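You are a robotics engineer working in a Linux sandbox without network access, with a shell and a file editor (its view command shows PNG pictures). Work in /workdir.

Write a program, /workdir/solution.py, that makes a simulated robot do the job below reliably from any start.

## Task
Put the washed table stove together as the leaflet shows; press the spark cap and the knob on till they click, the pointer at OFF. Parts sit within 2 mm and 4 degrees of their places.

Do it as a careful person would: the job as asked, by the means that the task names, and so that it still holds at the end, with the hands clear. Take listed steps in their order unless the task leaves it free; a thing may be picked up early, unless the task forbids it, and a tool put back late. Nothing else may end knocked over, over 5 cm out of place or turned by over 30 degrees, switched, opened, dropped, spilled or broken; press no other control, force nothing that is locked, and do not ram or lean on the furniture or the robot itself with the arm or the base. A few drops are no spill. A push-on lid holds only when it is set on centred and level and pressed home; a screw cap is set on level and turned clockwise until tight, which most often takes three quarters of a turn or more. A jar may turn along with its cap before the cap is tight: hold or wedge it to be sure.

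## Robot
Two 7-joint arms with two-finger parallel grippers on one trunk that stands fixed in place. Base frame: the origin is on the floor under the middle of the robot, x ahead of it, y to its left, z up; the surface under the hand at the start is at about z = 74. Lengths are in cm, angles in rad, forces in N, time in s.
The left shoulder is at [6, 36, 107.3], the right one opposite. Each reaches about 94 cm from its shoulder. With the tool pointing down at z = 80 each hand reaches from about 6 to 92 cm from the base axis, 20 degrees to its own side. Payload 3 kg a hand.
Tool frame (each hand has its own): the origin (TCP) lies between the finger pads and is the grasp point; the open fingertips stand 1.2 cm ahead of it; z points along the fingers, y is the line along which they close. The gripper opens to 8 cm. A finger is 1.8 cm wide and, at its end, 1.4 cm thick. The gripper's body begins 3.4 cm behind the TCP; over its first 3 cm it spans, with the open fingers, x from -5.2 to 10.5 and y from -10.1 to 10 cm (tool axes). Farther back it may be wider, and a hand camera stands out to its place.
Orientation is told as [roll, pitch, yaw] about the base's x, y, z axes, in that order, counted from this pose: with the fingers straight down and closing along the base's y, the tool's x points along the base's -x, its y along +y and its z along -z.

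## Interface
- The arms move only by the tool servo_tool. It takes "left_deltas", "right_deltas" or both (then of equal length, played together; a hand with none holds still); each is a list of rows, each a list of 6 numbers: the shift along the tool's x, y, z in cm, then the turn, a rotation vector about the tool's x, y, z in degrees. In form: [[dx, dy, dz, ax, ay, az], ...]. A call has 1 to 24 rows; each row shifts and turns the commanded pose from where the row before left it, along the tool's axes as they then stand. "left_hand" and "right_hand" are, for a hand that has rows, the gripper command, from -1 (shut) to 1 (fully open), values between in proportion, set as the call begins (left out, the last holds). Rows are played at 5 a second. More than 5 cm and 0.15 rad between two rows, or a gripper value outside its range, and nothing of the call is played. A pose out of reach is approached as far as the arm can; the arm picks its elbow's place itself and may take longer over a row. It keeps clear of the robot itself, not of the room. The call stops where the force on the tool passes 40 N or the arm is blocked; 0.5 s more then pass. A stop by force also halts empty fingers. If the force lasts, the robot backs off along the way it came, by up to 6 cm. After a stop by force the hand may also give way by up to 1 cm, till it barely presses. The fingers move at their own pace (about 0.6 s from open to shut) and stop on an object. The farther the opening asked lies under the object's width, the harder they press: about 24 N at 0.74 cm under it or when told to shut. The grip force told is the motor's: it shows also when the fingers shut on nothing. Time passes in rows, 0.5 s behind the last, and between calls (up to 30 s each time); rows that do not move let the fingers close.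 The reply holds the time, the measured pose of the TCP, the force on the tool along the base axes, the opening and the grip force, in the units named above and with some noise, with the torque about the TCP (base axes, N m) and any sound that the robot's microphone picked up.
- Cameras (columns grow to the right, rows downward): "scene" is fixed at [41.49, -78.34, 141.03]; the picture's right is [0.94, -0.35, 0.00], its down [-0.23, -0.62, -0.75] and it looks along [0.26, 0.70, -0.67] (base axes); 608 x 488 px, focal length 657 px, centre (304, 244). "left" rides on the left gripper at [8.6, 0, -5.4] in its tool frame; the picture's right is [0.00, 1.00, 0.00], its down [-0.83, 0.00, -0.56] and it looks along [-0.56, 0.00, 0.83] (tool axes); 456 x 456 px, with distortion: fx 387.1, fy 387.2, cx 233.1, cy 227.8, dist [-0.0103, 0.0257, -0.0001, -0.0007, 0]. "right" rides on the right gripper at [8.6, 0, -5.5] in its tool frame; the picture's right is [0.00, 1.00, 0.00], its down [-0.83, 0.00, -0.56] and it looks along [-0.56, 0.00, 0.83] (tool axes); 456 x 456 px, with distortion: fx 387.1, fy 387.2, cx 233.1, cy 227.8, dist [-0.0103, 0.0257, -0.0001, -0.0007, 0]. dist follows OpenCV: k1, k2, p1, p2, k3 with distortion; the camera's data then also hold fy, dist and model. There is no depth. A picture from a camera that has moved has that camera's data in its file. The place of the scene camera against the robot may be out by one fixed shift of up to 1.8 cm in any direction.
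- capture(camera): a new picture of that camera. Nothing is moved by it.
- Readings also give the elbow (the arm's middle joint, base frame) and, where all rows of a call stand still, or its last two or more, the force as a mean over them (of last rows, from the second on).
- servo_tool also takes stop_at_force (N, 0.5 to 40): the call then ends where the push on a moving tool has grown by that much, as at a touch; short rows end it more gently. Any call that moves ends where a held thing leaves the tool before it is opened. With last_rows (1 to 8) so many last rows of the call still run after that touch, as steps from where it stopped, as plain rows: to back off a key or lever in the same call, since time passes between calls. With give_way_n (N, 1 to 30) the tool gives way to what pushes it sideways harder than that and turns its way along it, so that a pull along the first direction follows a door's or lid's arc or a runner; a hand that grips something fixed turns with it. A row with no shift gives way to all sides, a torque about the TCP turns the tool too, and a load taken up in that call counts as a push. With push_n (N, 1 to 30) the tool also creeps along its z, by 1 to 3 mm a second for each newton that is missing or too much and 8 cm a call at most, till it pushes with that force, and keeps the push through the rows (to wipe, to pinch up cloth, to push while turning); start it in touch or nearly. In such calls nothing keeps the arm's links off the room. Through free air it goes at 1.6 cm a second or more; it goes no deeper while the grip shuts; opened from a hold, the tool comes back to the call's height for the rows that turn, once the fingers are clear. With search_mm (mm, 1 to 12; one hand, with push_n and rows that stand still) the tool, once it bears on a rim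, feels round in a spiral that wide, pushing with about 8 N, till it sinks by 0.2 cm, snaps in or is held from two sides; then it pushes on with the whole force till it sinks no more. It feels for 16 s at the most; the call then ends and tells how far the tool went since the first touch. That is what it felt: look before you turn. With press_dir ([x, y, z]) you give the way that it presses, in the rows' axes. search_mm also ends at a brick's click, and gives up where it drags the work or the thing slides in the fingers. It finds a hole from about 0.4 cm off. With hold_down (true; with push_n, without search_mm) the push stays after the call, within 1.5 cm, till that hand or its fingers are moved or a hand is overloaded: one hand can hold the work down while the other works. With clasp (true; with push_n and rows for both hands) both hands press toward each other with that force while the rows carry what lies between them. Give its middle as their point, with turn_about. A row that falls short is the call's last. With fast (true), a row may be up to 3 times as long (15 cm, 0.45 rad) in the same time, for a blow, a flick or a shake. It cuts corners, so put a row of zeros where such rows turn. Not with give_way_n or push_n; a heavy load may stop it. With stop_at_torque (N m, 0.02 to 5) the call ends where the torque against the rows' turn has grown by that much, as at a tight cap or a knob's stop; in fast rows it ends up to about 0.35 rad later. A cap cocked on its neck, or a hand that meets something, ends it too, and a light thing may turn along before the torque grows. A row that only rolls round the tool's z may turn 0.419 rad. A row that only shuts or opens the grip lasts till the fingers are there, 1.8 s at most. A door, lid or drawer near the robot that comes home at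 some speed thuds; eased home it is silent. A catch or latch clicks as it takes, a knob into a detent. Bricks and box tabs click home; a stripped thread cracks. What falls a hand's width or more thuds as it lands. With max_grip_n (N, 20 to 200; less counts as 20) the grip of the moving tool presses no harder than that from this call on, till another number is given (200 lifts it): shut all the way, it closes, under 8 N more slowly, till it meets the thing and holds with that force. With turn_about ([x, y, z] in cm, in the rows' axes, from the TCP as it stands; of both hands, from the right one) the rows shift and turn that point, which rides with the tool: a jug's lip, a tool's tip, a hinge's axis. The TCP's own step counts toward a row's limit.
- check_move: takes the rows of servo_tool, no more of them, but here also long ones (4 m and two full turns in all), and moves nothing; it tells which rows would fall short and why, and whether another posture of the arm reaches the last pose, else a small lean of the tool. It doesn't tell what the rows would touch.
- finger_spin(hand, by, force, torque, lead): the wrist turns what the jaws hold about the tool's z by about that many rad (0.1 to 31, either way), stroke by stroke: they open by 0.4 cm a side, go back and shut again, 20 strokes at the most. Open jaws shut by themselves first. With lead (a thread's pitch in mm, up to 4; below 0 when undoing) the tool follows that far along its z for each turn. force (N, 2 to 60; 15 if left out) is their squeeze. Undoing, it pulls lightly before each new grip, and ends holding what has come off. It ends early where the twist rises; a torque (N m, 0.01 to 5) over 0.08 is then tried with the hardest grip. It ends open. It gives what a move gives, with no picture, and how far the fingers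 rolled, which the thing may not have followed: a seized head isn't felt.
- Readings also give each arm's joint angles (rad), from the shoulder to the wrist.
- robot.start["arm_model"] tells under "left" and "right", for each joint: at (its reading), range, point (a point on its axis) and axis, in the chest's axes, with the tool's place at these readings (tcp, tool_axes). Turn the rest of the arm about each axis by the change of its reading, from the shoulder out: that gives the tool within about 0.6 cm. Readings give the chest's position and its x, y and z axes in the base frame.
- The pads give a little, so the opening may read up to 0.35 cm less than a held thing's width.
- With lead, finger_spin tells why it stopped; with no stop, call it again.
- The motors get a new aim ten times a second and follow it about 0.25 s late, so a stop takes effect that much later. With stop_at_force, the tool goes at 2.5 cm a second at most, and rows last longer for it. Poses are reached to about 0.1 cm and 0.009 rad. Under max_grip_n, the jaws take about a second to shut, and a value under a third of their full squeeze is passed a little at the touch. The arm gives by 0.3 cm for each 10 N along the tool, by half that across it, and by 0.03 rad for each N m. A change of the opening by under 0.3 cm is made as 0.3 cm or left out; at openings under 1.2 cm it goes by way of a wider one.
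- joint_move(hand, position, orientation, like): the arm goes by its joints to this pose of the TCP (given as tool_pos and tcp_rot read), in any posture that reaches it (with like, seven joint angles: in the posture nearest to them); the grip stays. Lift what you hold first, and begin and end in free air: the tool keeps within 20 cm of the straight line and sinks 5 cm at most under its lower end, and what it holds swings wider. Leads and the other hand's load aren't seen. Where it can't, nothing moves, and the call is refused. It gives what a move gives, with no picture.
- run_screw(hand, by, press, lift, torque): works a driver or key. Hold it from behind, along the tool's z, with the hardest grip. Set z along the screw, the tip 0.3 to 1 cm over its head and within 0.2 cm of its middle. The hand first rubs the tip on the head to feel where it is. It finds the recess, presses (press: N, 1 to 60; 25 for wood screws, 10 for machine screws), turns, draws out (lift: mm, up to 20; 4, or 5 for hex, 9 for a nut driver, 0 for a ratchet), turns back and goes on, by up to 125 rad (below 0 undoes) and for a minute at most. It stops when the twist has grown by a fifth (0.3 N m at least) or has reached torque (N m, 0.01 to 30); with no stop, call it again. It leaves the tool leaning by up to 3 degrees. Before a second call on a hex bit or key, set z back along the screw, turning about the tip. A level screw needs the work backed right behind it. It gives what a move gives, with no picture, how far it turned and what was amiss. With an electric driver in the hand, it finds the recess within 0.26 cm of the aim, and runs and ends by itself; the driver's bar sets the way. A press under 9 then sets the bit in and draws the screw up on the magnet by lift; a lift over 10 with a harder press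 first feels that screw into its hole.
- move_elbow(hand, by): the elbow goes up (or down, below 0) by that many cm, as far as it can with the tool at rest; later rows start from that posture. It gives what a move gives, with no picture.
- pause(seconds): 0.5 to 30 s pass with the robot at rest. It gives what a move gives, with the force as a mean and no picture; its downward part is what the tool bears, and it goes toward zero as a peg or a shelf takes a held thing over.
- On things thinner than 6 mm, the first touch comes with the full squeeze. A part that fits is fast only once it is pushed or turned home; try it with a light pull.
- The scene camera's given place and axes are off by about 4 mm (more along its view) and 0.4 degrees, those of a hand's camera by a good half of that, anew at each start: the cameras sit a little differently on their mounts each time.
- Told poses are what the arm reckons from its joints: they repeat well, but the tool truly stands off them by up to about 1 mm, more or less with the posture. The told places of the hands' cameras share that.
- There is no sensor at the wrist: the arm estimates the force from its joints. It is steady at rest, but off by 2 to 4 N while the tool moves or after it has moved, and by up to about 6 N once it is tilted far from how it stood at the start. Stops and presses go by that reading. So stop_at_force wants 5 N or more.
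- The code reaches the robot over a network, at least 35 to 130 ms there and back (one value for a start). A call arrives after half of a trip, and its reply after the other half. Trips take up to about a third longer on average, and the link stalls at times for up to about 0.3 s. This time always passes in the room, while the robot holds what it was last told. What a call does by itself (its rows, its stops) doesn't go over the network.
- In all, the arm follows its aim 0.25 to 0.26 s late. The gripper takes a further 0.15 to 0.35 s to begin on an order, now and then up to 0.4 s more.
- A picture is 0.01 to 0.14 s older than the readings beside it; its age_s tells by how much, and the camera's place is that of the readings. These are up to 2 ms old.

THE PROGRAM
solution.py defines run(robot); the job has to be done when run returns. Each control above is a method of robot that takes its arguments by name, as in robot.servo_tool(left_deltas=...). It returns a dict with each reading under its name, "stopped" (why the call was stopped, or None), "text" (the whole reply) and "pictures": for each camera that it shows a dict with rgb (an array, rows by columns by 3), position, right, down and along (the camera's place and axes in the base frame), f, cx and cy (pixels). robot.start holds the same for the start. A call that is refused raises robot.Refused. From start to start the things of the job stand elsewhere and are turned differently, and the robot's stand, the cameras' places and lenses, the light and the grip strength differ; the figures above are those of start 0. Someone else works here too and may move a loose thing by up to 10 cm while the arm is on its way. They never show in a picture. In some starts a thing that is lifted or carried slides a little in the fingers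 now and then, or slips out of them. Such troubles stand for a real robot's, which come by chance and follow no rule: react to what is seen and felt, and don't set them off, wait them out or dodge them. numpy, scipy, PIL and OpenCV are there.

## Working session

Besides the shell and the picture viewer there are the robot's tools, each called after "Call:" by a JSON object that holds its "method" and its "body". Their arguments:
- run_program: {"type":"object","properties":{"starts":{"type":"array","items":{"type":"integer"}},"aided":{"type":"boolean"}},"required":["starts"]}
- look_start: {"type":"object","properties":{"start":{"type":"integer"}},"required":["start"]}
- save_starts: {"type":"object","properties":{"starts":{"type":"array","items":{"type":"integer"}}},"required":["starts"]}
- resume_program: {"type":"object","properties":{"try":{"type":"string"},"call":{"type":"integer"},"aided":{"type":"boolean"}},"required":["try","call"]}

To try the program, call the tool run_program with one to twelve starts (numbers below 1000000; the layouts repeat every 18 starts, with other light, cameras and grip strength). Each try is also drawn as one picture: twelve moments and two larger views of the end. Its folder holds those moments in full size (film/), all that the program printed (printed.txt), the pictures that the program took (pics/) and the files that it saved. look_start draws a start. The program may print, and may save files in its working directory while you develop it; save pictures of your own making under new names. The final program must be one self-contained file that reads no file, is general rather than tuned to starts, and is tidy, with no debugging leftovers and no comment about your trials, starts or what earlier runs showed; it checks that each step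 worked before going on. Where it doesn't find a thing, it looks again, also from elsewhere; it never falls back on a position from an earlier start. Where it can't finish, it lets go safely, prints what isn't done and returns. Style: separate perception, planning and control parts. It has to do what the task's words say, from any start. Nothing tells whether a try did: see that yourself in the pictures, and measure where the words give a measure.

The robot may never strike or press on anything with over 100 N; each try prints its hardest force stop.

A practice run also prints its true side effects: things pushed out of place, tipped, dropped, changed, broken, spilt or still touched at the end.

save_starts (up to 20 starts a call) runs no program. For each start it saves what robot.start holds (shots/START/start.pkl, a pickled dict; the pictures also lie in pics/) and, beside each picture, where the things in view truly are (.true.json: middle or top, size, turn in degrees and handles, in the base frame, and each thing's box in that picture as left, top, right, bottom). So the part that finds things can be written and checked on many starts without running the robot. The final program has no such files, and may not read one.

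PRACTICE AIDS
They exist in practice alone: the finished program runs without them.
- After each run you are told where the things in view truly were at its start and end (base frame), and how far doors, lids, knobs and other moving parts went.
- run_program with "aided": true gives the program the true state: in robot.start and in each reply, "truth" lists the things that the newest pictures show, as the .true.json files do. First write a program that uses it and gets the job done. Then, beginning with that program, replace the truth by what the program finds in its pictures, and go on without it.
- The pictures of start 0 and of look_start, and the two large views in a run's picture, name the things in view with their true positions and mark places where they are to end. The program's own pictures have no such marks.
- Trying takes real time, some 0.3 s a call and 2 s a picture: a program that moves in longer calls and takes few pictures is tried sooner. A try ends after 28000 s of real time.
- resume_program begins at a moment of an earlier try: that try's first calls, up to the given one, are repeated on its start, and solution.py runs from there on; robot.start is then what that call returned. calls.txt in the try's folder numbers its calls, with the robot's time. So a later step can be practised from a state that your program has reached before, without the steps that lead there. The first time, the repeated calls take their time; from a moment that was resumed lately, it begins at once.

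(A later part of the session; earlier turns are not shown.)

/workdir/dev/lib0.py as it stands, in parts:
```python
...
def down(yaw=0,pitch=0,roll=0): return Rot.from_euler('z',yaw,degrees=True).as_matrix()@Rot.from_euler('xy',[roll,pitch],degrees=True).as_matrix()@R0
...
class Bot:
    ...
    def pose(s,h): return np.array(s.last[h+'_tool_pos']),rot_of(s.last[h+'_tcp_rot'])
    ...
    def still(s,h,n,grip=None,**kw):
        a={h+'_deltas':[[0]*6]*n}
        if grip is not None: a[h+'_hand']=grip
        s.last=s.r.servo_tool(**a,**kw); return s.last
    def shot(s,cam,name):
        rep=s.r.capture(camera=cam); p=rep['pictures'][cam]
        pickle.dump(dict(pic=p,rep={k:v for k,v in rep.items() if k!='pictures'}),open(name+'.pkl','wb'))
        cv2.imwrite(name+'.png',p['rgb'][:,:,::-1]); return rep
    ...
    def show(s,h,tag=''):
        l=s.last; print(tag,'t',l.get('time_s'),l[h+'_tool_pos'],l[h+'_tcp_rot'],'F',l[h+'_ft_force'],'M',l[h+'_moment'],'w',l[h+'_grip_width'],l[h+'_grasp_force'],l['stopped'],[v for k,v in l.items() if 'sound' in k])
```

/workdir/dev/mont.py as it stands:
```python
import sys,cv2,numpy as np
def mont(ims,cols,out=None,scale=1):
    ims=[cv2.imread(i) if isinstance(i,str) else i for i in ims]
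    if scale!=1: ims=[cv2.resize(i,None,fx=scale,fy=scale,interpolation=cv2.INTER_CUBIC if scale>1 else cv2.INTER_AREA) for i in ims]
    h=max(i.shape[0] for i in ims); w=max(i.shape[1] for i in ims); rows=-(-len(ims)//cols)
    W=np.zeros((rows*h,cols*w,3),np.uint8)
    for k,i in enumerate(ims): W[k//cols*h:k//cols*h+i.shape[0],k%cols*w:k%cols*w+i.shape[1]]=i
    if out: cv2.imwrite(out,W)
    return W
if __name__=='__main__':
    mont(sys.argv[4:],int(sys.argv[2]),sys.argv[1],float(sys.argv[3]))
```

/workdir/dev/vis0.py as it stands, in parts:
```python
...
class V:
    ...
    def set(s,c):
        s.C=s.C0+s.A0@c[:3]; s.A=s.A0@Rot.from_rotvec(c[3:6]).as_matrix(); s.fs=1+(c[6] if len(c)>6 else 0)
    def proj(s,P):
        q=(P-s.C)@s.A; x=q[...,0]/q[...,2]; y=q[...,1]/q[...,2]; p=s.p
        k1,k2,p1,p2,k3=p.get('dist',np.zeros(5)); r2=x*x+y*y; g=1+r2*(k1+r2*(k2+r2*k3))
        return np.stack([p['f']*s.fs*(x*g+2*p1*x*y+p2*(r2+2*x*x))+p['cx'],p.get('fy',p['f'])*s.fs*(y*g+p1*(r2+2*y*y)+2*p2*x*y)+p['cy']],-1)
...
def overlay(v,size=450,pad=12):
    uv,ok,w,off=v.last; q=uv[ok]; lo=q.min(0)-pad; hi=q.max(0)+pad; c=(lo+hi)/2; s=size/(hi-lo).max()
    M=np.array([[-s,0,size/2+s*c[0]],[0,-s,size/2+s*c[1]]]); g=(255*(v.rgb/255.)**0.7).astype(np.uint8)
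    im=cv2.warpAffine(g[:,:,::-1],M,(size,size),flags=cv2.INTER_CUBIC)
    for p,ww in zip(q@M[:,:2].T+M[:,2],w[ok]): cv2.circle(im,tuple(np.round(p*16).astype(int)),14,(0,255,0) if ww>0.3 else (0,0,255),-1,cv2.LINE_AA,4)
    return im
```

View /workdir/dev/m1.png

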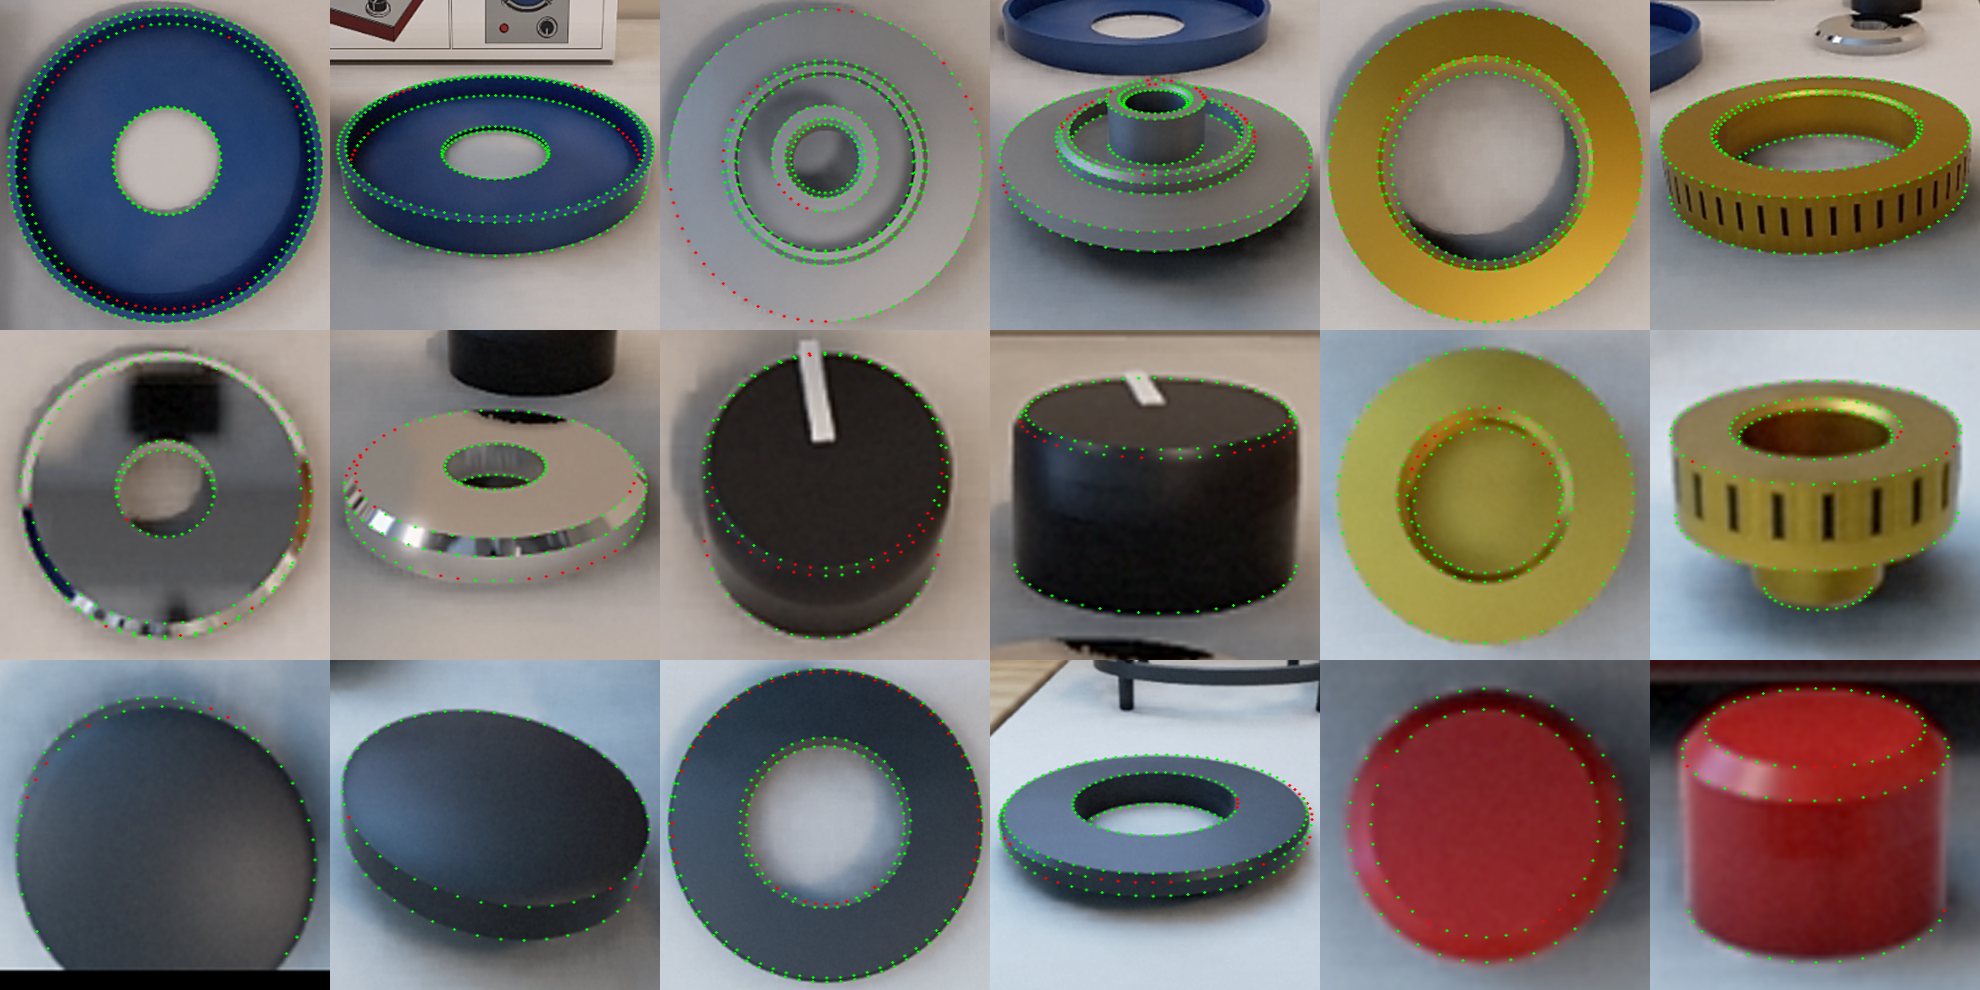

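```bash
cd /workdir; cat > dev/lib1.py <<'E'
class Bot2(Bot):
    def __init__(s,robot):
        super().__init__(robot); s.aim={h:Bot.pose(s,h) for h in('left','right')}
    def rows(s,h,way,step=3.5,turn=0.13):
        p,R=s.aim[h]; out=[]
        for q,Q in way:
            q=np.array(q,float); Q=R if Q is None else Q
            rv=Rot.from_matrix(R.T@Q).as_rotvec()
            n=max(1,int(np.ceil(max(np.linalg.norm(q-p)/step,np.linalg.norm(rv)/turn))))
            d=(q-p)/n; dR=Rot.from_rotvec(rv/n).as_matrix()
            for i in range(n):
                out.append([float(x) for x in (*(R.T@d),*np.degrees(rv/n))]); R=R@dR
            p=q
        s.aim[h]=(p,R)
        return out
    def go(s,h,way,grip=None,step=3.5,turn=0.13,**kw):
        r=super().go(h,way,grip,step,turn,**kw)
        if r['stopped']: s.aim[h]=s.pose(h)
        return r
    def settle(s,h,p,R,n=3,log=False):
        p=np.array(p,float)
        for i in range(n):
            q,Q=s.pose(h); e=p-q; rv=Rot.from_matrix(R@Q.T).as_rotvec()
            if log: print('  err',e.round(2),rv.round(3))
            if np.abs(e).max()<0.025 and np.abs(rv).max()<0.003: break
            a,A=s.aim[h]; s.go(h,[(a+e,Rot.from_rotvec(rv).as_matrix()@A)])
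    def via(s,h,p,R,z=92,grip=None):
        c=s.aim[h][0]; z=max(z,p[2])
        s.go(h,[([c[0],c[1],max(z,c[2])],None),([p[0],p[1],z],R),(p,R)],grip=grip)
    def truth(s,n,cam):
        r=s.r.capture(camera=cam)
        for t in r['truth']:
            if t['name']==n: print('   truth',n,t['centre'],t['yaw'],t['tilt'],t['foot_top_z']); return np.array(t['centre']),t['yaw']
        print('   not seen',n)
E
cat > dev/e3.py <<'E'
def run(robot):
    b=Bot2(robot)
    def chord(h,name,r,half,ztip,tag,force):
        c,_=b.truth(name,h); R=down(0)
        b.via(h,[c[0]+2,c[1],84],R,grip=1); c,_=b.truth(name,h)
        d=np.sqrt(r*r-half*half); p=np.array([c[0]+d+0.9,c[1],74+ztip+1.2])
        b.go(h,[(p+[1,0,3],R)]); b.go(h,[(p+[1,0,0],R)],step=0.5,stop_at_force=8); b.settle(h,p+[1,0,0],R,log=True); b.show(h,'behind')
        b.go(h,[(p,R)],step=0.3); b.show(h,'at'); b.shot(h,tag+'0'); b.truth(name,h)
        b.still(h,6,-1,max_grip_n=force); b.show(h,'grip'); b.shot(h,tag+'1'); b.truth(name,h)
        b.go(h,[(p+[0,0,8],R)],step=1); b.show(h,'lift'); b.shot(h,tag+'2'); b.truth(name,h)
        b.last=robot.pause(seconds=10); b.show(h,'wait'); b.shot(h,tag+'3'); b.truth(name,h)
        b.go(h,[(p+[0,0,0.2],R)],step=1); b.still(h,5,1); b.go(h,[(p+[1,0,0.2],R),(p+[1,0,10],R)]); b.truth(name,h)
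    chord('right','large brass crown',4.2,3.92,0.3,'lc',30)
    chord('left','black flame ring',4.4,3.92,0.3,'rg',30)
    chord('left','black flame ring',4.4,3.92,0.3,'rh',70)
E
cat dev/lib0.py dev/lib1.py dev/e3.py > solution.py
```

```text
(no output)
```

Call:
{"method": "run_program", "body": {"starts": [0], "aided": true}}

```text
start 0: the program ran to its end; ended at 90 s after 72 calls; force stops 0; side effects: none; picture: runs/004_start0/film.png
truly, at the start (base frame, cm): blue spill dish middle [73.1, -25.1, 74.7], turned -96.0 degrees; burner body middle [57.6, -26.2, 75.4], turned -134.0 degrees; small brass crown middle [66.2, 13.8, 75.0], turned -85.0 degrees; small flame disc middle [60.0, 11.3, 74.6], turned 5.0 degrees; large brass crown middle [60.5, -39.5, 74.7], turned 108.0 degrees; black flame ring middle [58.9, 28.3, 74.5], turned -32.0 degrees; pan support middle [80.3, 24.2, 77.0], turned 87.0 degrees; chrome bezel middle [77.0, -38.7, 74.3], turned -82.0 degrees; stove knob middle [83.7, -39.4, 75.1], turned 99.0 degrees; red spark cap middle [52.5, 1.2, 74.8], turned 92.0 degrees; table stove middle [68.5, -4.0, 77.5], turned -90.0 degrees; stove leaflet middle [91.4, -12.0, 88.7], turned -90.0 degrees
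truly, at the end (base frame, cm): blue spill dish middle [73.1, -25.1, 74.7], turned -96.0 degrees; burner body middle [57.6, -26.2, 75.4], turned -134.0 degrees; small brass crown middle [66.2, 13.8, 75.0], turned -85.0 degrees; large brass crown middle [57.9, -39.5, 74.7], turned 96.0 degrees; black flame ring middle [54.0, 28.1, 74.5], turned -56.0 degrees; pan support middle [80.3, 24.2, 77.0], turned 87.0 degrees; chrome bezel middle [77.0, -38.7, 74.3], turned -82.0 degrees; stove knob middle [83.7, -39.4, 75.1], turned 99.0 degrees; red spark cap middle [52.5, 1.2, 74.8], turned 92.0 degrees; steel noodle bowl middle [46.8, 45.3, 75.4], turned -90.0 degrees; table stove middle [68.5, -4.0, 77.5], turned -90.0 degrees; stove leaflet middle [91.4, -12.0, 88.7], turned -90.0 degrees
 []
   truth large brass crown [57.9, -39.5, 74.7] 96.0 0 [74.0, 75.5]
   truth large brass crown [57.9, -39.5, 74.7] 96.0 0 [74.0, 75.5]
   truth black flame ring [58.9, 28.3, 74.5] -32.0 0 [74.0, 75.1]
   truth black flame ring [58.9, 28.3, 74.5] -32.0 0 [74.0, 75.1]
  err [ 0.08 -0.02  0.03] [ 0.     0.    -0.003]
  err [-0.06  0.05 -0.07] [0.    0.002 0.005]
  err [0.04 0.   0.1 ] [ 0.     0.    -0.005]
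behind t 36.6 [62.74, 28.32, 75.51] [0.0, 0.0, 0.004] F [-0.4, 0.4, 2.0] M [-0.14, -0.02, -0.1] w 8.01 0.1 None []
at t 38.0 [61.77, 28.3, 75.45] [0.0, -0.002, 0.004] F [-0.5, -0.2, 1.2] M [-0.04, -0.11, -0.13] w 8.01 0.0 None []
   truth black flame ring [58.9, 28.3, 74.5] -32.0 0 [74.0, 75.1]
grip t 40.8 [61.79, 28.3, 75.45] [0.0, -0.002, 0.004] F [0.6, -0.1, 1.6] M [-0.08, -0.04, -0.14] w 0.0 18.7 None []
   truth black flame ring [56.4, 28.2, 74.5] -45.0 0 [74.0, 75.1]
lift t 43.1 [61.75, 28.33, 83.48] [0.0, -0.002, 0.004] F [0.3, 0.0, -1.1] M [0.01, 0.08, -0.2] w 0.0 18.7 None []
   truth black flame ring [56.4, 28.2, 74.5] -45.0 0 [74.0, 75.1]
wait t 53.8 [61.75, 28.33, 83.45] [0.0, -0.002, 0.004] F [0.2, -0.1, -1.1] M [0.02, 0.05, -0.2] w 0.0 19.0 None []
   truth black flame ring [56.4, 28.2, 74.5] -45.0 0 [74.0, 75.1]
   truth black flame ring [56.4, 28.2, 74.5] -45.0 0 [74.0, 75.1]
   truth black flame ring [56.4, 28.2, 74.5] -45.0 0 [74.0, 75.1]
   truth black flame ring [56.4, 28.2, 74.5] -45.0 0 [74.0, 75.1]
  err [ 0.02  0.04 -0.04] [-0.     0.002 -0.005]
  err [ 0.02  0.03 -0.01] [0.    0.002 0.004]
  err [-0.02 -0.08 -0.02] [0.    0.002 0.004]
behind t 66.5 [60.28, 28.19, 75.38] [0.002, 0.007, 0.005] F [-1.1, -1.3, 1.7] M [-0.11, -0.16, 0.02] w 7.98 0.1 None []
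at t 67.9 [59.31, 28.14, 75.52] [0.0, -0.002, 0.005] F [0.4, -1.6, 1.5] M [0.15, -0.04, -0.09] w 7.98 0.1 None []
   truth black flame ring [56.4, 28.2, 74.5] -45.0 0 [74.0, 75.1]
grip t 70.8 [59.34, 28.15, 75.53] [0.0, -0.002, 0.005] F [0.7, -0.6, 1.4] M [0.03, -0.01, -0.13] w 0.0 18.7 None []
   truth black flame ring [54.1, 28.1, 74.5] -56.0 0 [74.0, 75.1]
lift t 73.0 [59.25, 28.14, 83.5] [0.0, -0.002, 0.005] F [0.0, -0.1, 2.3] M [-0.06, -0.18, -0.09] w 0.0 19.0 None []
   truth black flame ring [54.1, 28.1, 74.5] -56.0 0 [74.0, 75.1]
wait t 83.7 [59.25, 28.15, 83.5] [0.0, -0.002, 0.005] F [-0.1, 0.1, 2.5] M [-0.07, -0.2, -0.07] w 0.0 18.8 None []
   truth black flame ring [54.1, 28.1, 74.5] -56.0 0 [74.0, 75.1]
   truth black flame ring [54.0, 28.1, 74.5] -56.0 0 [74.0, 75.1]
```

```bash
cd /workdir/runs; d=$(ls -d * | tail -1); cut -c1-150 $d/printed.txt
```

```text
   truth large brass crown [60.5, -39.5, 74.7] 108.0 0 [74.0, 75.5]
   truth large brass crown [60.5, -39.5, 74.7] 108.0 0 [74.0, 75.5]
  err [-0.01  0.1   0.03] [ 0.    -0.002  0.   ]
  err [-0.03  0.01  0.03] [ 0.    -0.002  0.   ]
  err [ 0.05 -0.03 -0.08] [0.003 0.005 0.   ]
behind t 7.4 [63.88, -39.49, 75.48] [0.0, 0.002, 0.0] F [1.0, -0.7, 1.5] M [-0.06, -0.11, -0.01] w 8.01 0.1 None []
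at t 8.7 [62.92, -39.59, 75.44] [0.0, 0.002, 0.0] F [2.5, 0.0, -1.6] M [-0.18, 0.09, 0.01] w 8.01 0.0 None []
   truth large brass crown [60.5, -39.5, 74.7] 108.0 0 [74.0, 75.5]
grip t 10.0 [62.94, -39.54, 75.49] [-0.002, 0.0, 0.002] F [3.5, 0.0, 0.8] M [-0.16, 0.23, 0.04] w 2.42 0.0 stopped in row 2 (right hand): the held thi
   truth large brass crown [57.9, -39.5, 74.7] 96.0 0 [74.0, 75.5]
lift t 12.2 [62.92, -39.5, 83.48] [0.0, 0.002, 0.002] F [1.2, -0.9, 1.4] M [0.0, -0.22, -0.05] w 0.0 19.1 None []
   truth large brass crown [57.9, -39.5, 74.7] 96.0 0 [74.0, 75.5]
wait t 22.9 [62.93, -39.51, 83.48] [0.0, 0.002, 0.0] F [1.2, -0.9, 1.6] M [0.0, -0.2, -0.07] w 0.0 18.7 None []
   truth large brass crown [57.9, -39.5, 74.7] 96.0 0 [74.0, 75.5]
   truth large brass crown [57.9, -39.5, 74.7] 96.0 0 [74.0, 75.5]
   truth black flame ring [58.9, 28.3, 74.5] -32.0 0 [74.0, 75.1]
   truth black flame ring [58.9, 28.3, 74.5] -32.0 0 [74.0, 75.1]
  err [ 0.08 -0.02  0.03] [ 0.     0.    -0.003]
  err [-0.06  0.05 -0.07] [0.    0.002 0.005]
  err [0.04 0.   0.1 ] [ 0.     0.    -0.005]
behind t 36.6 [62.74, 28.32, 75.51] [0.0, 0.0, 0.004] F [-0.4, 0.4, 2.0] M [-0.14, -0.02, -0.1] w 8.01 0.1 None []
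at t 38.0 [61.77, 28.3, 75.45] [0.0, -0.002, 0.004] F [-0.5, -0.2, 1.2] M [-0.04, -0.11, -0.13] w 8.01 0.0 None []
   truth black flame ring [58.9, 28.3, 74.5] -32.0 0 [74.0, 75.1]
grip t 40.8 [61.79, 28.3, 75.45] [0.0, -0.002, 0.004] F [0.6, -0.1, 1.6] M [-0.08, -0.04, -0.14] w 0.0 18.7 None []
   truth black flame ring [56.4, 28.2, 74.5] -45.0 0 [74.0, 75.1]
lift t 43.1 [61.75, 28.33, 83.48] [0.0, -0.002, 0.004] F [0.3, 0.0, -1.1] M [0.01, 0.08, -0.2] w 0.0 18.7 None []
   truth black flame ring [56.4, 28.2, 74.5] -45.0 0 [74.0, 75.1]
wait t 53.8 [61.75, 28.33, 83.45] [0.0, -0.002, 0.004] F [0.2, -0.1, -1.1] M [0.02, 0.05, -0.2] w 0.0 19.0 None []
   truth black flame ring [56.4, 28.2, 74.5] -45.0 0 [74.0, 75.1]
   truth black flame ring [56.4, 28.2, 74.5] -45.0 0 [74.0, 75.1]
   truth black flame ring [56.4, 28.2, 74.5] -45.0 0 [74.0, 75.1]
   truth black flame ring [56.4, 28.2, 74.5] -45.0 0 [74.0, 75.1]
  err [ 0.02  0.04 -0.04] [-0.     0.002 -0.005]
  err [ 0.02  0.03 -0.01] [0.    0.002 0.004]
  err [-0.02 -0.08 -0.02] [0.    0.002 0.004]
behind t 66.5 [60.28, 28.19, 75.38] [0.002, 0.007, 0.005] F [-1.1, -1.3, 1.7] M [-0.11, -0.16, 0.02] w 7.98 0.1 None []
at t 67.9 [59.31, 28.14, 75.52] [0.0, -0.002, 0.005] F [0.4, -1.6, 1.5] M [0.15, -0.04, -0.09] w 7.98 0.1 None []
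   truth black flame ring [56.4, 28.2, 74.5] -45.0 0 [74.0, 75.1]
grip t 70.8 [59.34, 28.15, 75.53] [0.0, -0.002, 0.005] F [0.7, -0.6, 1.4] M [0.03, -0.01, -0.13] w 0.0 18.7 None []
   truth black flame ring [54.1, 28.1, 74.5] -56.0 0 [74.0, 75.1]
lift t 73.0 [59.25, 28.14, 83.5] [0.0, -0.002, 0.005] F [0.0, -0.1, 2.3] M [-0.06, -0.18, -0.09] w 0.0 19.0 None []
   truth black flame ring [54.1, 28.1, 74.5] -56.0 0 [74.0, 75.1]
wait t 83.7 [59.25, 28.15, 83.5] [0.0, -0.002, 0.005] F [-0.1, 0.1, 2.5] M [-0.07, -0.2, -0.07] w 0.0 18.8 None []
   truth black flame ring [54.1, 28.1, 74.5] -56.0 0 [74.0, 75.1]
   truth black flame ring [54.0, 28.1, 74.5] -56.0 0 [74.0, 75.1]
```

```bash
cd /workdir/runs/004_start0; python3 -c "
import sys; sys.path.insert(0,'/workdir/dev')
from mont import *
R=lambda n:(255*(cv2.rotate(cv2.imread(n+'.png'),cv2.ROTATE_180)/255.)**0.6).astype(np.uint8)[:260]
mont([R(k) for k in ['lc0','lc1','lc2','rg0']],2,'/workdir/dev/m1.png',1.5)
"
```

```text
(no output)
```

View /workdir/dev/m1.png

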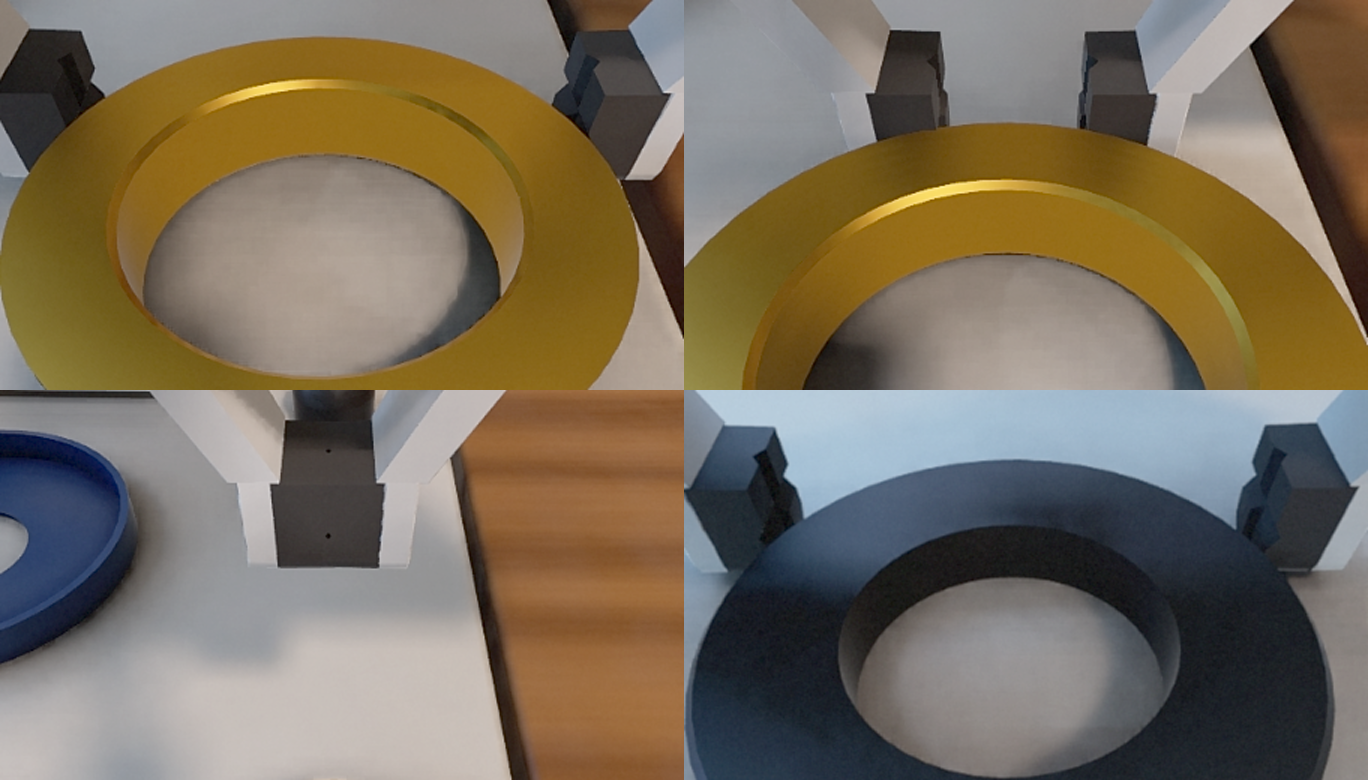

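```bash
cd /workdir; cat > dev/e4.py <<'E'
def run(robot):
    b=Bot2(robot)
    def chord(h,name,r,ztip,tag,**kw):
        c,_=b.truth(name,h); R=down(0)
        b.via(h,[c[0]+2,c[1],84],R,grip=1); c,_=b.truth(name,h)
        d=np.sqrt(r*r-16); p=np.array([c[0]+d+0.9,c[1],74+ztip+1.2])
        b.go(h,[(p+[1,0,3],R)]); b.go(h,[(p+[1,0,0],R)],step=0.5,stop_at_force=8)
        p=p-[1.2,0,0]
        b.go(h,[(p,R)],step=0.15); b.show(h,'at'); b.shot(h,tag+'0'); b.truth(name,h)
        b.still(h,6,**kw); b.show(h,'grip'); b.shot(h,tag+'1'); b.truth(name,h)
        b.go(h,[(p+[0,0,8],R)],step=1); b.show(h,'lift'); b.shot(h,tag+'2'); b.truth(name,h)
        b.last=robot.pause(seconds=10); b.show(h,'wait'); b.shot(h,tag+'3'); b.truth(name,h)
        b.go(h,[(p+[0,0,0.2],R)],step=1); b.still(h,5,1); b.go(h,[(p+[1,0,0.2],R),(p+[1,0,10],R)]); b.truth(name,h)
    chord('right','large brass crown',4.2,0.3,'lc',grip=-1)
    chord('left','black flame ring',4.4,0.3,'rg',grip=-1)
    h='right'; p=b.aim[h][0].copy(); R=down(0); print('aim',p)
    for i in range(3): b.still(h,1); b.show(h,'still')
    for i in range(2): b.last=robot.pause(seconds=1); b.show(h,'pause')
    for i in range(6): p=p+[0,0.03,0]; b.go(h,[(p,R)]); b.show(h,'y+.03')
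    for i in range(4): p=p+[0,0,-0.3]; b.go(h,[(p,R)]); b.show(h,'z-.3')
    for i in range(4): p=p+[0,0,0.6*(-1)**i]; b.go(h,[(p,R)],step=0.1); b.show(h,'z+-.6')
E
cat dev/lib0.py dev/lib1.py dev/e4.py > solution.py
```

```text
(no output)
```

Call:
{"method": "run_program", "body": {"starts": [0], "aided": true}}

```text
start 0: the program ran to its end; ended at 80 s after 61 calls; force stops 0; side effects: none; picture: runs/005_start0/film.png
truly, at the start (base frame, cm): blue spill dish middle [73.1, -25.1, 74.7], turned -96.0 degrees; burner body middle [57.6, -26.2, 75.4], turned -134.0 degrees; small brass crown middle [66.2, 13.8, 75.0], turned -85.0 degrees; small flame disc middle [60.0, 11.3, 74.6], turned 5.0 degrees; large brass crown middle [60.5, -39.5, 74.7], turned 108.0 degrees; black flame ring middle [58.9, 28.3, 74.5], turned -32.0 degrees; pan support middle [80.3, 24.2, 77.0], turned 87.0 degrees; chrome bezel middle [77.0, -38.7, 74.3], turned -82.0 degrees; stove knob middle [83.7, -39.4, 75.1], turned 99.0 degrees; red spark cap middle [52.5, 1.2, 74.8], turned 92.0 degrees; table stove middle [68.5, -4.0, 77.5], turned -90.0 degrees; stove leaflet middle [91.4, -12.0, 88.7], turned -90.0 degrees
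truly, at the end (base frame, cm): blue spill dish middle [73.1, -25.1, 74.7], turned -96.0 degrees; burner body middle [57.6, -26.2, 75.4], turned -134.0 degrees; large brass crown middle [59.5, -39.6, 74.7], turned 108.0 degrees; black flame ring middle [55.1, 28.1, 74.5], turned -44.0 degrees; pan support middle [80.3, 24.2, 77.0], turned 87.0 degrees; chrome bezel middle [77.0, -38.7, 74.3], turned -82.0 degrees; stove knob middle [83.7, -39.4, 75.1], turned 99.0 degrees; red spark cap middle [52.5, 1.2, 74.8], turned 92.0 degrees; table stove middle [68.5, -4.0, 77.5], turned -90.0 degrees; stove leaflet middle [91.4, -12.0, 88.7], turned -90.0 degrees
e ring [55.1, 28.1, 74.5] -44.0 0 [74.0, 75.1]
wait t 54.2 [60.34, 28.29, 83.45] [0.0, 0.0, 0.005] F [-0.1, -1.5, 1.5] M [0.16, -0.2, -0.12] w 0.0 16.8 None []
   truth black flame ring [55.1, 28.1, 74.5] -44.0 0 [74.0, 75.1]
   truth black flame ring [55.1, 28.1, 74.5] -44.0 0 [74.0, 75.1]
aim [ 62.48062485 -39.5         85.5       ]
still t 60.9 [62.44, -39.53, 85.46] [0.0, 0.002, 0.0] F [0.4, -1.2, 0.8] M [-0.04, -0.04, 0.02] w 8.01 0.0 None []
still t 61.7 [62.44, -39.53, 85.46] [0.0, 0.002, 0.0] F [0.3, -1.2, 0.8] M [-0.04, -0.06, 0.05] w 8.01 0.1 None []
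still t 62.4 [62.44, -39.53, 85.46] [0.0, 0.002, 0.0] F [0.3, -1.2, 0.9] M [-0.05, -0.03, 0.02] w 8.01 0.0 None []
pause t 64.0 [62.44, -39.53, 85.46] [0.0, 0.002, 0.0] F [0.3, -1.2, 0.9] M [-0.08, -0.05, 0.02] w 8.01 0.2 None []
pause t 65.5 [62.44, -39.53, 85.46] [0.0, 0.002, 0.0] F [0.2, -1.2, 0.8] M [-0.05, -0.06, 0.03] w 8.01 0.1 None []
y+.03 t 66.3 [62.44, -39.53, 85.46] [0.0, 0.002, 0.0] F [0.3, -1.2, 0.9] M [-0.06, -0.05, 0.02] w 8.01 0.0 None []
y+.03 t 67.0 [62.44, -39.53, 85.46] [0.0, 0.002, 0.0] F [0.3, -1.1, 0.8] M [-0.06, -0.05, 0.03] w 8.01 0.1 None []
y+.03 t 67.7 [62.44, -39.53, 85.46] [0.0, 0.002, 0.0] F [0.2, -1.2, 0.9] M [-0.07, -0.06, 0.04] w 8.01 0.0 None []
y+.03 t 68.5 [62.49, -39.46, 85.45] [0.0, 0.002, 0.0] F [0.1, -0.9, 0.9] M [-0.09, -0.1, 0.0] w 8.01 0.0 None []
y+.03 t 69.2 [62.48, -39.47, 85.45] [0.0, 0.002, 0.0] F [0.0, -0.9, 0.9] M [-0.09, -0.09, -0.01] w 8.01 0.1 None []
y+.03 t 70.0 [62.39, -39.41, 85.45] [0.0, 0.0, 0.0] F [-0.2, -1.2, 0.9] M [-0.08, -0.14, -0.01] w 8.01 0.2 None []
z-.3 t 70.7 [62.38, -39.39, 85.12] [0.0, 0.002, 0.0] F [0.0, -1.0, 2.3] M [-0.01, -0.12, 0.01] w 8.01 0.0 None []
z-.3 t 71.5 [62.41, -39.4, 84.89] [0.0, 0.002, 0.0] F [0.5, -0.2, 2.4] M [-0.09, -0.08, -0.01] w 8.01 0.1 None []
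z-.3 t 72.2 [62.4, -39.39, 84.56] [0.0, 0.002, 0.0] F [3.0, 0.1, 1.9] M [-0.06, 0.19, -0.01] w 8.01 0.1 None []
z-.3 t 72.9 [62.4, -39.38, 84.21] [0.0, 0.002, 0.0] F [2.8, 0.8, 2.6] M [-0.04, 0.09, -0.02] w 8.01 0.1 None []
z+-.6 t 74.7 [62.4, -39.38, 84.82] [0.0, 0.002, 0.0] F [1.6, -1.2, 0.6] M [0.13, -0.04, 0.01] w 8.01 0.1 None []
z+-.6 t 76.4 [62.4, -39.37, 84.21] [0.0, 0.0, 0.0] F [1.4, -1.1, 0.8] M [0.17, 0.07, 0.09] w 8.01 0.0 None []
z+-.6 t 78.2 [62.39, -39.37, 84.81] [0.0, 0.002, 0.0] F [1.3, -0.2, 0.9] M [-0.1, 0.06, 0.03] w 8.01 0.1 None []
z+-.6 t 79.9 [62.44, -39.4, 84.27] [0.0, 0.002, 0.0] F [1.1, 0.6, 0.6] M [-0.15, 0.0, 0.02] w 8.01 0.2 None []
```

```bash
cd /workdir/runs; d=$(ls -d * | tail -1); head -26 $d/printed.txt | cut -c1-130
```

```text
   truth large brass crown [60.5, -39.5, 74.7] 108.0 0 [74.0, 75.5]
   truth large brass crown [60.5, -39.5, 74.7] 108.0 0 [74.0, 75.5]
at t 8.7 [61.43, -39.55, 75.48] [0.0, 0.002, 0.0] F [2.8, -0.6, 0.0] M [-0.25, 0.23, -0.02] w 8.01 0.0 None []
   truth large brass crown [59.5, -39.5, 74.7] 108.0 0 [74.0, 75.5]
grip t 11.0 [61.43, -39.56, 75.48] [0.0, 0.002, 0.0] F [2.1, 0.7, 0.0] M [-0.14, 0.25, -0.01] w 7.98 23.1 None []
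   truth large brass crown [59.5, -39.5, 74.8] 108.0 0 [74.0, 75.5]
lift t 13.3 [61.43, -39.55, 83.48] [0.0, 0.002, 0.0] F [1.6, 0.4, -2.4] M [-0.13, 0.0, -0.06] w 7.98 23.4 None []
   truth large brass crown [59.5, -39.5, 82.8] 108.0 0 [82.0, 83.5]
wait t 23.9 [61.43, -39.56, 83.48] [0.0, 0.0, 0.0] F [1.6, 0.5, -2.3] M [-0.11, -0.01, -0.07] w 7.98 23.4 None []
   truth large brass crown [59.5, -39.5, 82.7] 108.0 0 [82.0, 83.5]
   truth large brass crown [59.5, -39.6, 74.7] 108.0 0 [74.0, 75.5]
   truth black flame ring [58.9, 28.3, 74.5] -32.0 0 [74.0, 75.1]
   truth black flame ring [58.9, 28.3, 74.5] -32.0 0 [74.0, 75.1]
at t 38.2 [60.38, 28.27, 75.5] [0.0, 0.0, 0.003] F [1.0, -2.4, 2.3] M [0.21, -0.04, -0.12] w 8.01 0.1 None []
   truth black flame ring [57.8, 28.2, 74.5] -31.0 0 [74.0, 75.1]
grip t 41.3 [60.42, 28.27, 75.48] [0.0, -0.002, 0.005] F [-0.9, -1.6, 1.1] M [0.08, -0.27, -0.1] w 0.0 16.4 None []
   truth black flame ring [55.1, 28.1, 74.5] -44.0 0 [74.0, 75.1]
lift t 43.5 [60.33, 28.29, 83.46] [0.0, 0.0, 0.003] F [-0.1, -1.4, 1.3] M [0.14, -0.19, -0.11] w 0.0 17.4 None []
   truth black flame ring [55.1, 28.1, 74.5] -44.0 0 [74.0, 75.1]
wait t 54.2 [60.34, 28.29, 83.45] [0.0, 0.0, 0.005] F [-0.1, -1.5, 1.5] M [0.16, -0.2, -0.12] w 0.0 16.8 None []
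   truth black flame ring [55.1, 28.1, 74.5] -44.0 0 [74.0, 75.1]
   truth black flame ring [55.1, 28.1, 74.5] -44.0 0 [74.0, 75.1]
aim [ 62.48062485 -39.5         85.5       ]
still t 60.9 [62.44, -39.53, 85.46] [0.0, 0.002, 0.0] F [0.4, -1.2, 0.8] M [-0.04, -0.04, 0.02] w 8.01 0.0 None []
still t 61.7 [62.44, -39.53, 85.46] [0.0, 0.002, 0.0] F [0.3, -1.2, 0.8] M [-0.04, -0.06, 0.05] w 8.01 0.1 None []
still t 62.4 [62.44, -39.53, 85.46] [0.0, 0.002, 0.0] F [0.3, -1.2, 0.9] M [-0.05, -0.03, 0.02] w 8.01 0.0 None []
```

```bash
cd /workdir; mkdir -p src; cat > src/a_geometry.py <<'E'
"""Puts the table stove together with two arms, guided by the hand cameras.

The file has four parts: shapes, perception, planning and control.
Lengths are in cm. A pose is a 4 x 4 matrix; a part's origin is the middle of its foot.
"""
import itertools
from dataclasses import dataclass

import cv2
import numpy as np
from scipy.spatial.transform import Rotation

# ======================================================================================
# Shapes
# ======================================================================================

UP = np.array([0.0, 0.0, 1.0])


def pose_of(position=(0, 0, 0), turn=(0, 0, 0)):
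    """A pose from a position and a rotation vector or matrix."""
    pose = np.eye(4)
    turn = np.asarray(turn, float)
    pose[:3, :3] = turn if turn.ndim == 2 else cv2.Rodrigues(turn)[0]
    pose[:3, 3] = position
    return pose


def spin(angle):
    return pose_of(turn=(0, 0, angle))


def shifted(pose, shift):
    moved = pose.copy()
    moved[:3, 3] += shift
    return moved


def raised(pose, height):
    return shifted(pose, (0, 0, height))


def nudged(pose, change):
    """The pose shifted and turned about its own origin, along its parent's axes."""
    return pose_of(pose[:3, 3] + change[:3], cv2.Rodrigues(change[3:6])[0] @ pose[:3, :3])


def inverse(pose):
    return pose_of(-pose[:3, 3] @ pose[:3, :3], pose[:3, :3].T)


def carry(pose, points):
    return np.asarray(points, float) @ pose[:3, :3].T + pose[:3, 3]


def turn_between(start, end):
    """The rotation vector, in the parent's axes, that turns one pose into the other."""
    return Rotation.from_matrix(end[:3, :3] @ start[:3, :3].T).as_rotvec()


def heading(pose):
    return np.arctan2(pose[1, 0], pose[0, 0])


def tilt_of(pose):
    return np.arccos(np.clip(pose[2, 2], -1, 1))


def wrapped(angle, period=2 * np.pi):
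    return (angle + period / 2) % period - period / 2


def unit(vectors):
    return vectors / np.maximum(np.linalg.norm(vectors, axis=-1, keepdims=True), 1e-9)


def circle(radius, height, count):
    angles = np.arange(count) * 2 * np.pi / count
    return np.stack([radius * np.cos(angles), radius * np.sin(angles), np.full(count, height)], 1)


class Shape:
    """A rigid thing made of turned pieces and boxes, with the edges that pictures show of it."""

    def __init__(self):
        self.points, self.tangents = np.zeros((0, 3)), np.zeros((0, 3))
        self.bands = np.zeros((0, 6))  # axis x, y; then radius and height at either end
        self.columns = []
        self.boxes = []

    def _add(self, points, tangents):
        self.points = np.vstack([self.points, points])
        self.tangents = np.vstack([self.tangents, tangents])

    def turned(self, profile, edges, at=(0, 0)):
        """Adds a turned piece; edges lists the profile's corners that show as circles."""
        for index in edges:
            radius, height = profile[index]
            ring = circle(radius, height, int(24 + 12 * radius))
            self._add(ring + [*at, 0], np.cross(UP, ring) / radius)
        for low, high in zip(profile, profile[1:]):
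            self.bands = np.vstack([self.bands, [*at, *low, *high]])
            if high[1] - low[1] > 0.6 and abs(high[0] - low[0]) < 0.15:
                self.columns.append((*at, *low, *high))
        return self

    def line(self, start, end, spacing=0.35):
        start, end = np.array(start, float), np.array(end, float)
        count = max(1, int(np.linalg.norm(end - start) / spacing))
        points = start + (np.arange(count)[:, None] + 0.5) / count * (end - start)
        self._add(points, np.tile(unit(end - start), (count, 1)))
        return self

    def box(self, low, high, frame=np.eye(4), edges=""):
        """Adds a box; edges names the axes along which its edges show."""
        low, high = np.minimum(low, high), np.maximum(low, high)
        self.boxes.append((inverse(frame), low, high))
        for axis in ("xyz".index(letter) for letter in edges):
            for corner in itertools.product(*zip(low, high)):
                if corner[axis] == low[axis]:
                    end = np.where(np.arange(3) == axis, high, corner)
                    self.line(carry(frame, corner), carry(frame, end))
        return self

    def hides(self, points, eye):
        """Which of the points the shape hides from the eye, all in the shape's frame."""
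        rays = unit(eye - points)
        hidden = np.zeros(len(points), bool)
        with np.errstate(divide="ignore", invalid="ignore"):
            if len(self.bands):
                hidden |= self._bands_hit(points, rays)
            for frame, low, high in self.boxes:
                start, way = carry(frame, points), rays @ frame[:3, :3].T
                first, second = (low - start) / way, (high - start) / way
                enter, leave = np.minimum(first, second).max(1), np.maximum(first, second).min(1)
                hidden |= leave > np.maximum(enter, 0) + 0.03
        return hidden

    def _bands_hit(self, points, rays):
        ax, ay, r0, z0, r1, z1 = self.bands.T
        x, y, z = points[:, :1] - ax, points[:, 1:2] - ay, points[:, 2:]
        dx, dy, dz = rays[:, :1], rays[:, 1:2], rays[:, 2:]
        flat = z0 == z1
        t = (z0 - z) / dz
        radius = np.hypot(x + t * dx, y + t * dy)
        hit = flat & (t > 0.03) & ((radius - r0) * (radius - r1) < 0)
        slope = (r1 - r0) / np.where(flat, 1, z1 - z0)
        here, growth = r0 + slope * (z - z0), slope * dz
        a, b = dx ** 2 + dy ** 2 - growth ** 2, x * dx + y * dy - here * growth
        root = np.sqrt(b ** 2 - a * (x ** 2 + y ** 2 - here ** 2))
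        for t in ((-b - root) / a, (-b + root) / a):
            hit |= ~flat & (t > 0.03) & ((z + t * dz - z0) * (z + t * dz - z1) < 0)
        return hit.any(1)

    def outline(self, eye):
        """The edge points that the eye sees and their directions, in the shape's frame."""
        points, tangents = [self.points], [self.tangents]
        for x, y, r0, z0, r1, z1 in self.columns:
            towards = eye[:2] - (x, y)
            distance = np.linalg.norm(towards)
            if distance < 1.5 * r0:
                continue
            count = int((z1 - z0) / 0.2)
            share = (np.arange(count)[:, None] + 0.5) / count
            for side in (-1, 1):
                angle = np.arctan2(towards[1], towards[0]) + side * np.arccos(r0 / distance)
                ends = np.array([[x + (r + 0.002) * np.cos(angle), y + (r + 0.002) * np.sin(angle), z]
                                 for r, z in ((r0, z0), (r1, z1))])
                points.append(ends[0] + share * (ends[1] - ends[0]))
                tangents.append(np.tile(unit(ends[1] - ends[0]), (count, 1)))
        points, tangents = np.vstack(points), np.vstack(tangents)
        seen = ~self.hides(points, eye)
        return points[seen], tangents[seen]
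E
cat > dev/t4.py <<'E'
import sys; exec(open('../src/a_geometry.py').read())
from vis0 import V,edges,fingers,overlay; from mont import mont; import pickle
cal=pickle.load(open('cal0.pkl','rb'))
def L(n,h):
    v=V(n,h); v.set(np.array([cal[h[0]+str(i)] for i in range(7)])); return v
def support(p):
    s=Shape().turned([(p['ri'],p['z0']),(p['ro'],p['z0']),(p['ro'],p['z1']),(p['ri'],p['z1']),(p['ri'],p['z0'])],[0,1,2,3])
    for k in range(4):
        F=spin(np.pi/4+k*np.pi/2)
        s.box((p['tip'],-p['aw'],p['az']),(p['end'],p['aw'],p['H']),F,'xyz')
        s.box((7.78-p['pr'],-p['pw'],p['z1']),(7.78+p['pr'],p['pw'],p['az']),F,'z')
        s.turned([(p['fr']-0.1,0),(p['fr'],0.1),(p['fr'],p['z0'])],[0],at=carry(F,(7.78,0,0))[:2])
    return s
vs=[L('../runs/003_start0/pan_'+k,'left') for k in 'abc']
p=dict(X=80.3,Y=24.2,yaw=np.radians(-3),ri=7.4,ro=8.2,z0=1.9,z1=2.6,tip=3.5,end=8.2,aw=0.3,az=5.3,H=6.1,pr=0.4,pw=0.3,fr=0.45)
p.update(eval(sys.argv[1]) if len(sys.argv)>1 else {})
from scipy.optimize import minimize
from scipy.ndimage import map_coordinates
def cost(p,sig,draw=False):
    s=support(p); T=pose_of((p['X'],p['Y'],74),(0,0,p['yaw'])); tot=0;n=0
    for v in vs:
        P,t=s.outline(carry(inverse(T),v.C)); uv=v.proj(carry(T,P)); t=unit(v.proj(carry(T,P+0.01*t))-uv)
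        if sig not in v.G:
            g=cv2.GaussianBlur(v.img.mean(2),(0,0),sig); v.G[sig]=(cv2.Sobel(g,-1,1,0),cv2.Sobel(g,-1,0,1))
        gx,gy=[map_coordinates(G,[uv[:,1],uv[:,0]],order=1) for G in v.G[sig]]
        w=np.abs(gx*t[:,1]-gy*t[:,0]); tot+=w.sum(); n+=len(w); v.last=(uv,np.ones(len(uv),bool),w,None)
    return -tot/n
for v in vs: v.G={}
for sig,st in((2,0.1),(1.2,0.05),(0.6,0.02)):
    best=cost(p,sig)
    for it in range(6):
        for k in p:
            for d in(-1,1):
                q=dict(p); q[k]+=d*st*(0.1 if k=='yaw' else 1); c=cost(q,sig)
                if c<best: best,p=c,q
cost(p,0.6); print({k:round(float(v),3) for k,v in p.items()})
mont([overlay(v,520,8) for v in vs],3,'m1.png')
E
cd dev; python3 t4.py
```

```text
{'X': 80.28, 'Y': 24.2, 'yaw': -0.059, 'ri': 7.4, 'ro': 8.17, 'z0': 1.92, 'z1': 2.68, 'tip': 3.03, 'end': 8.22, 'aw': 0.3, 'az': 5.12, 'H': 6.07, 'pr': 0.42, 'pw': 0.32, 'fr': 0.4}
```

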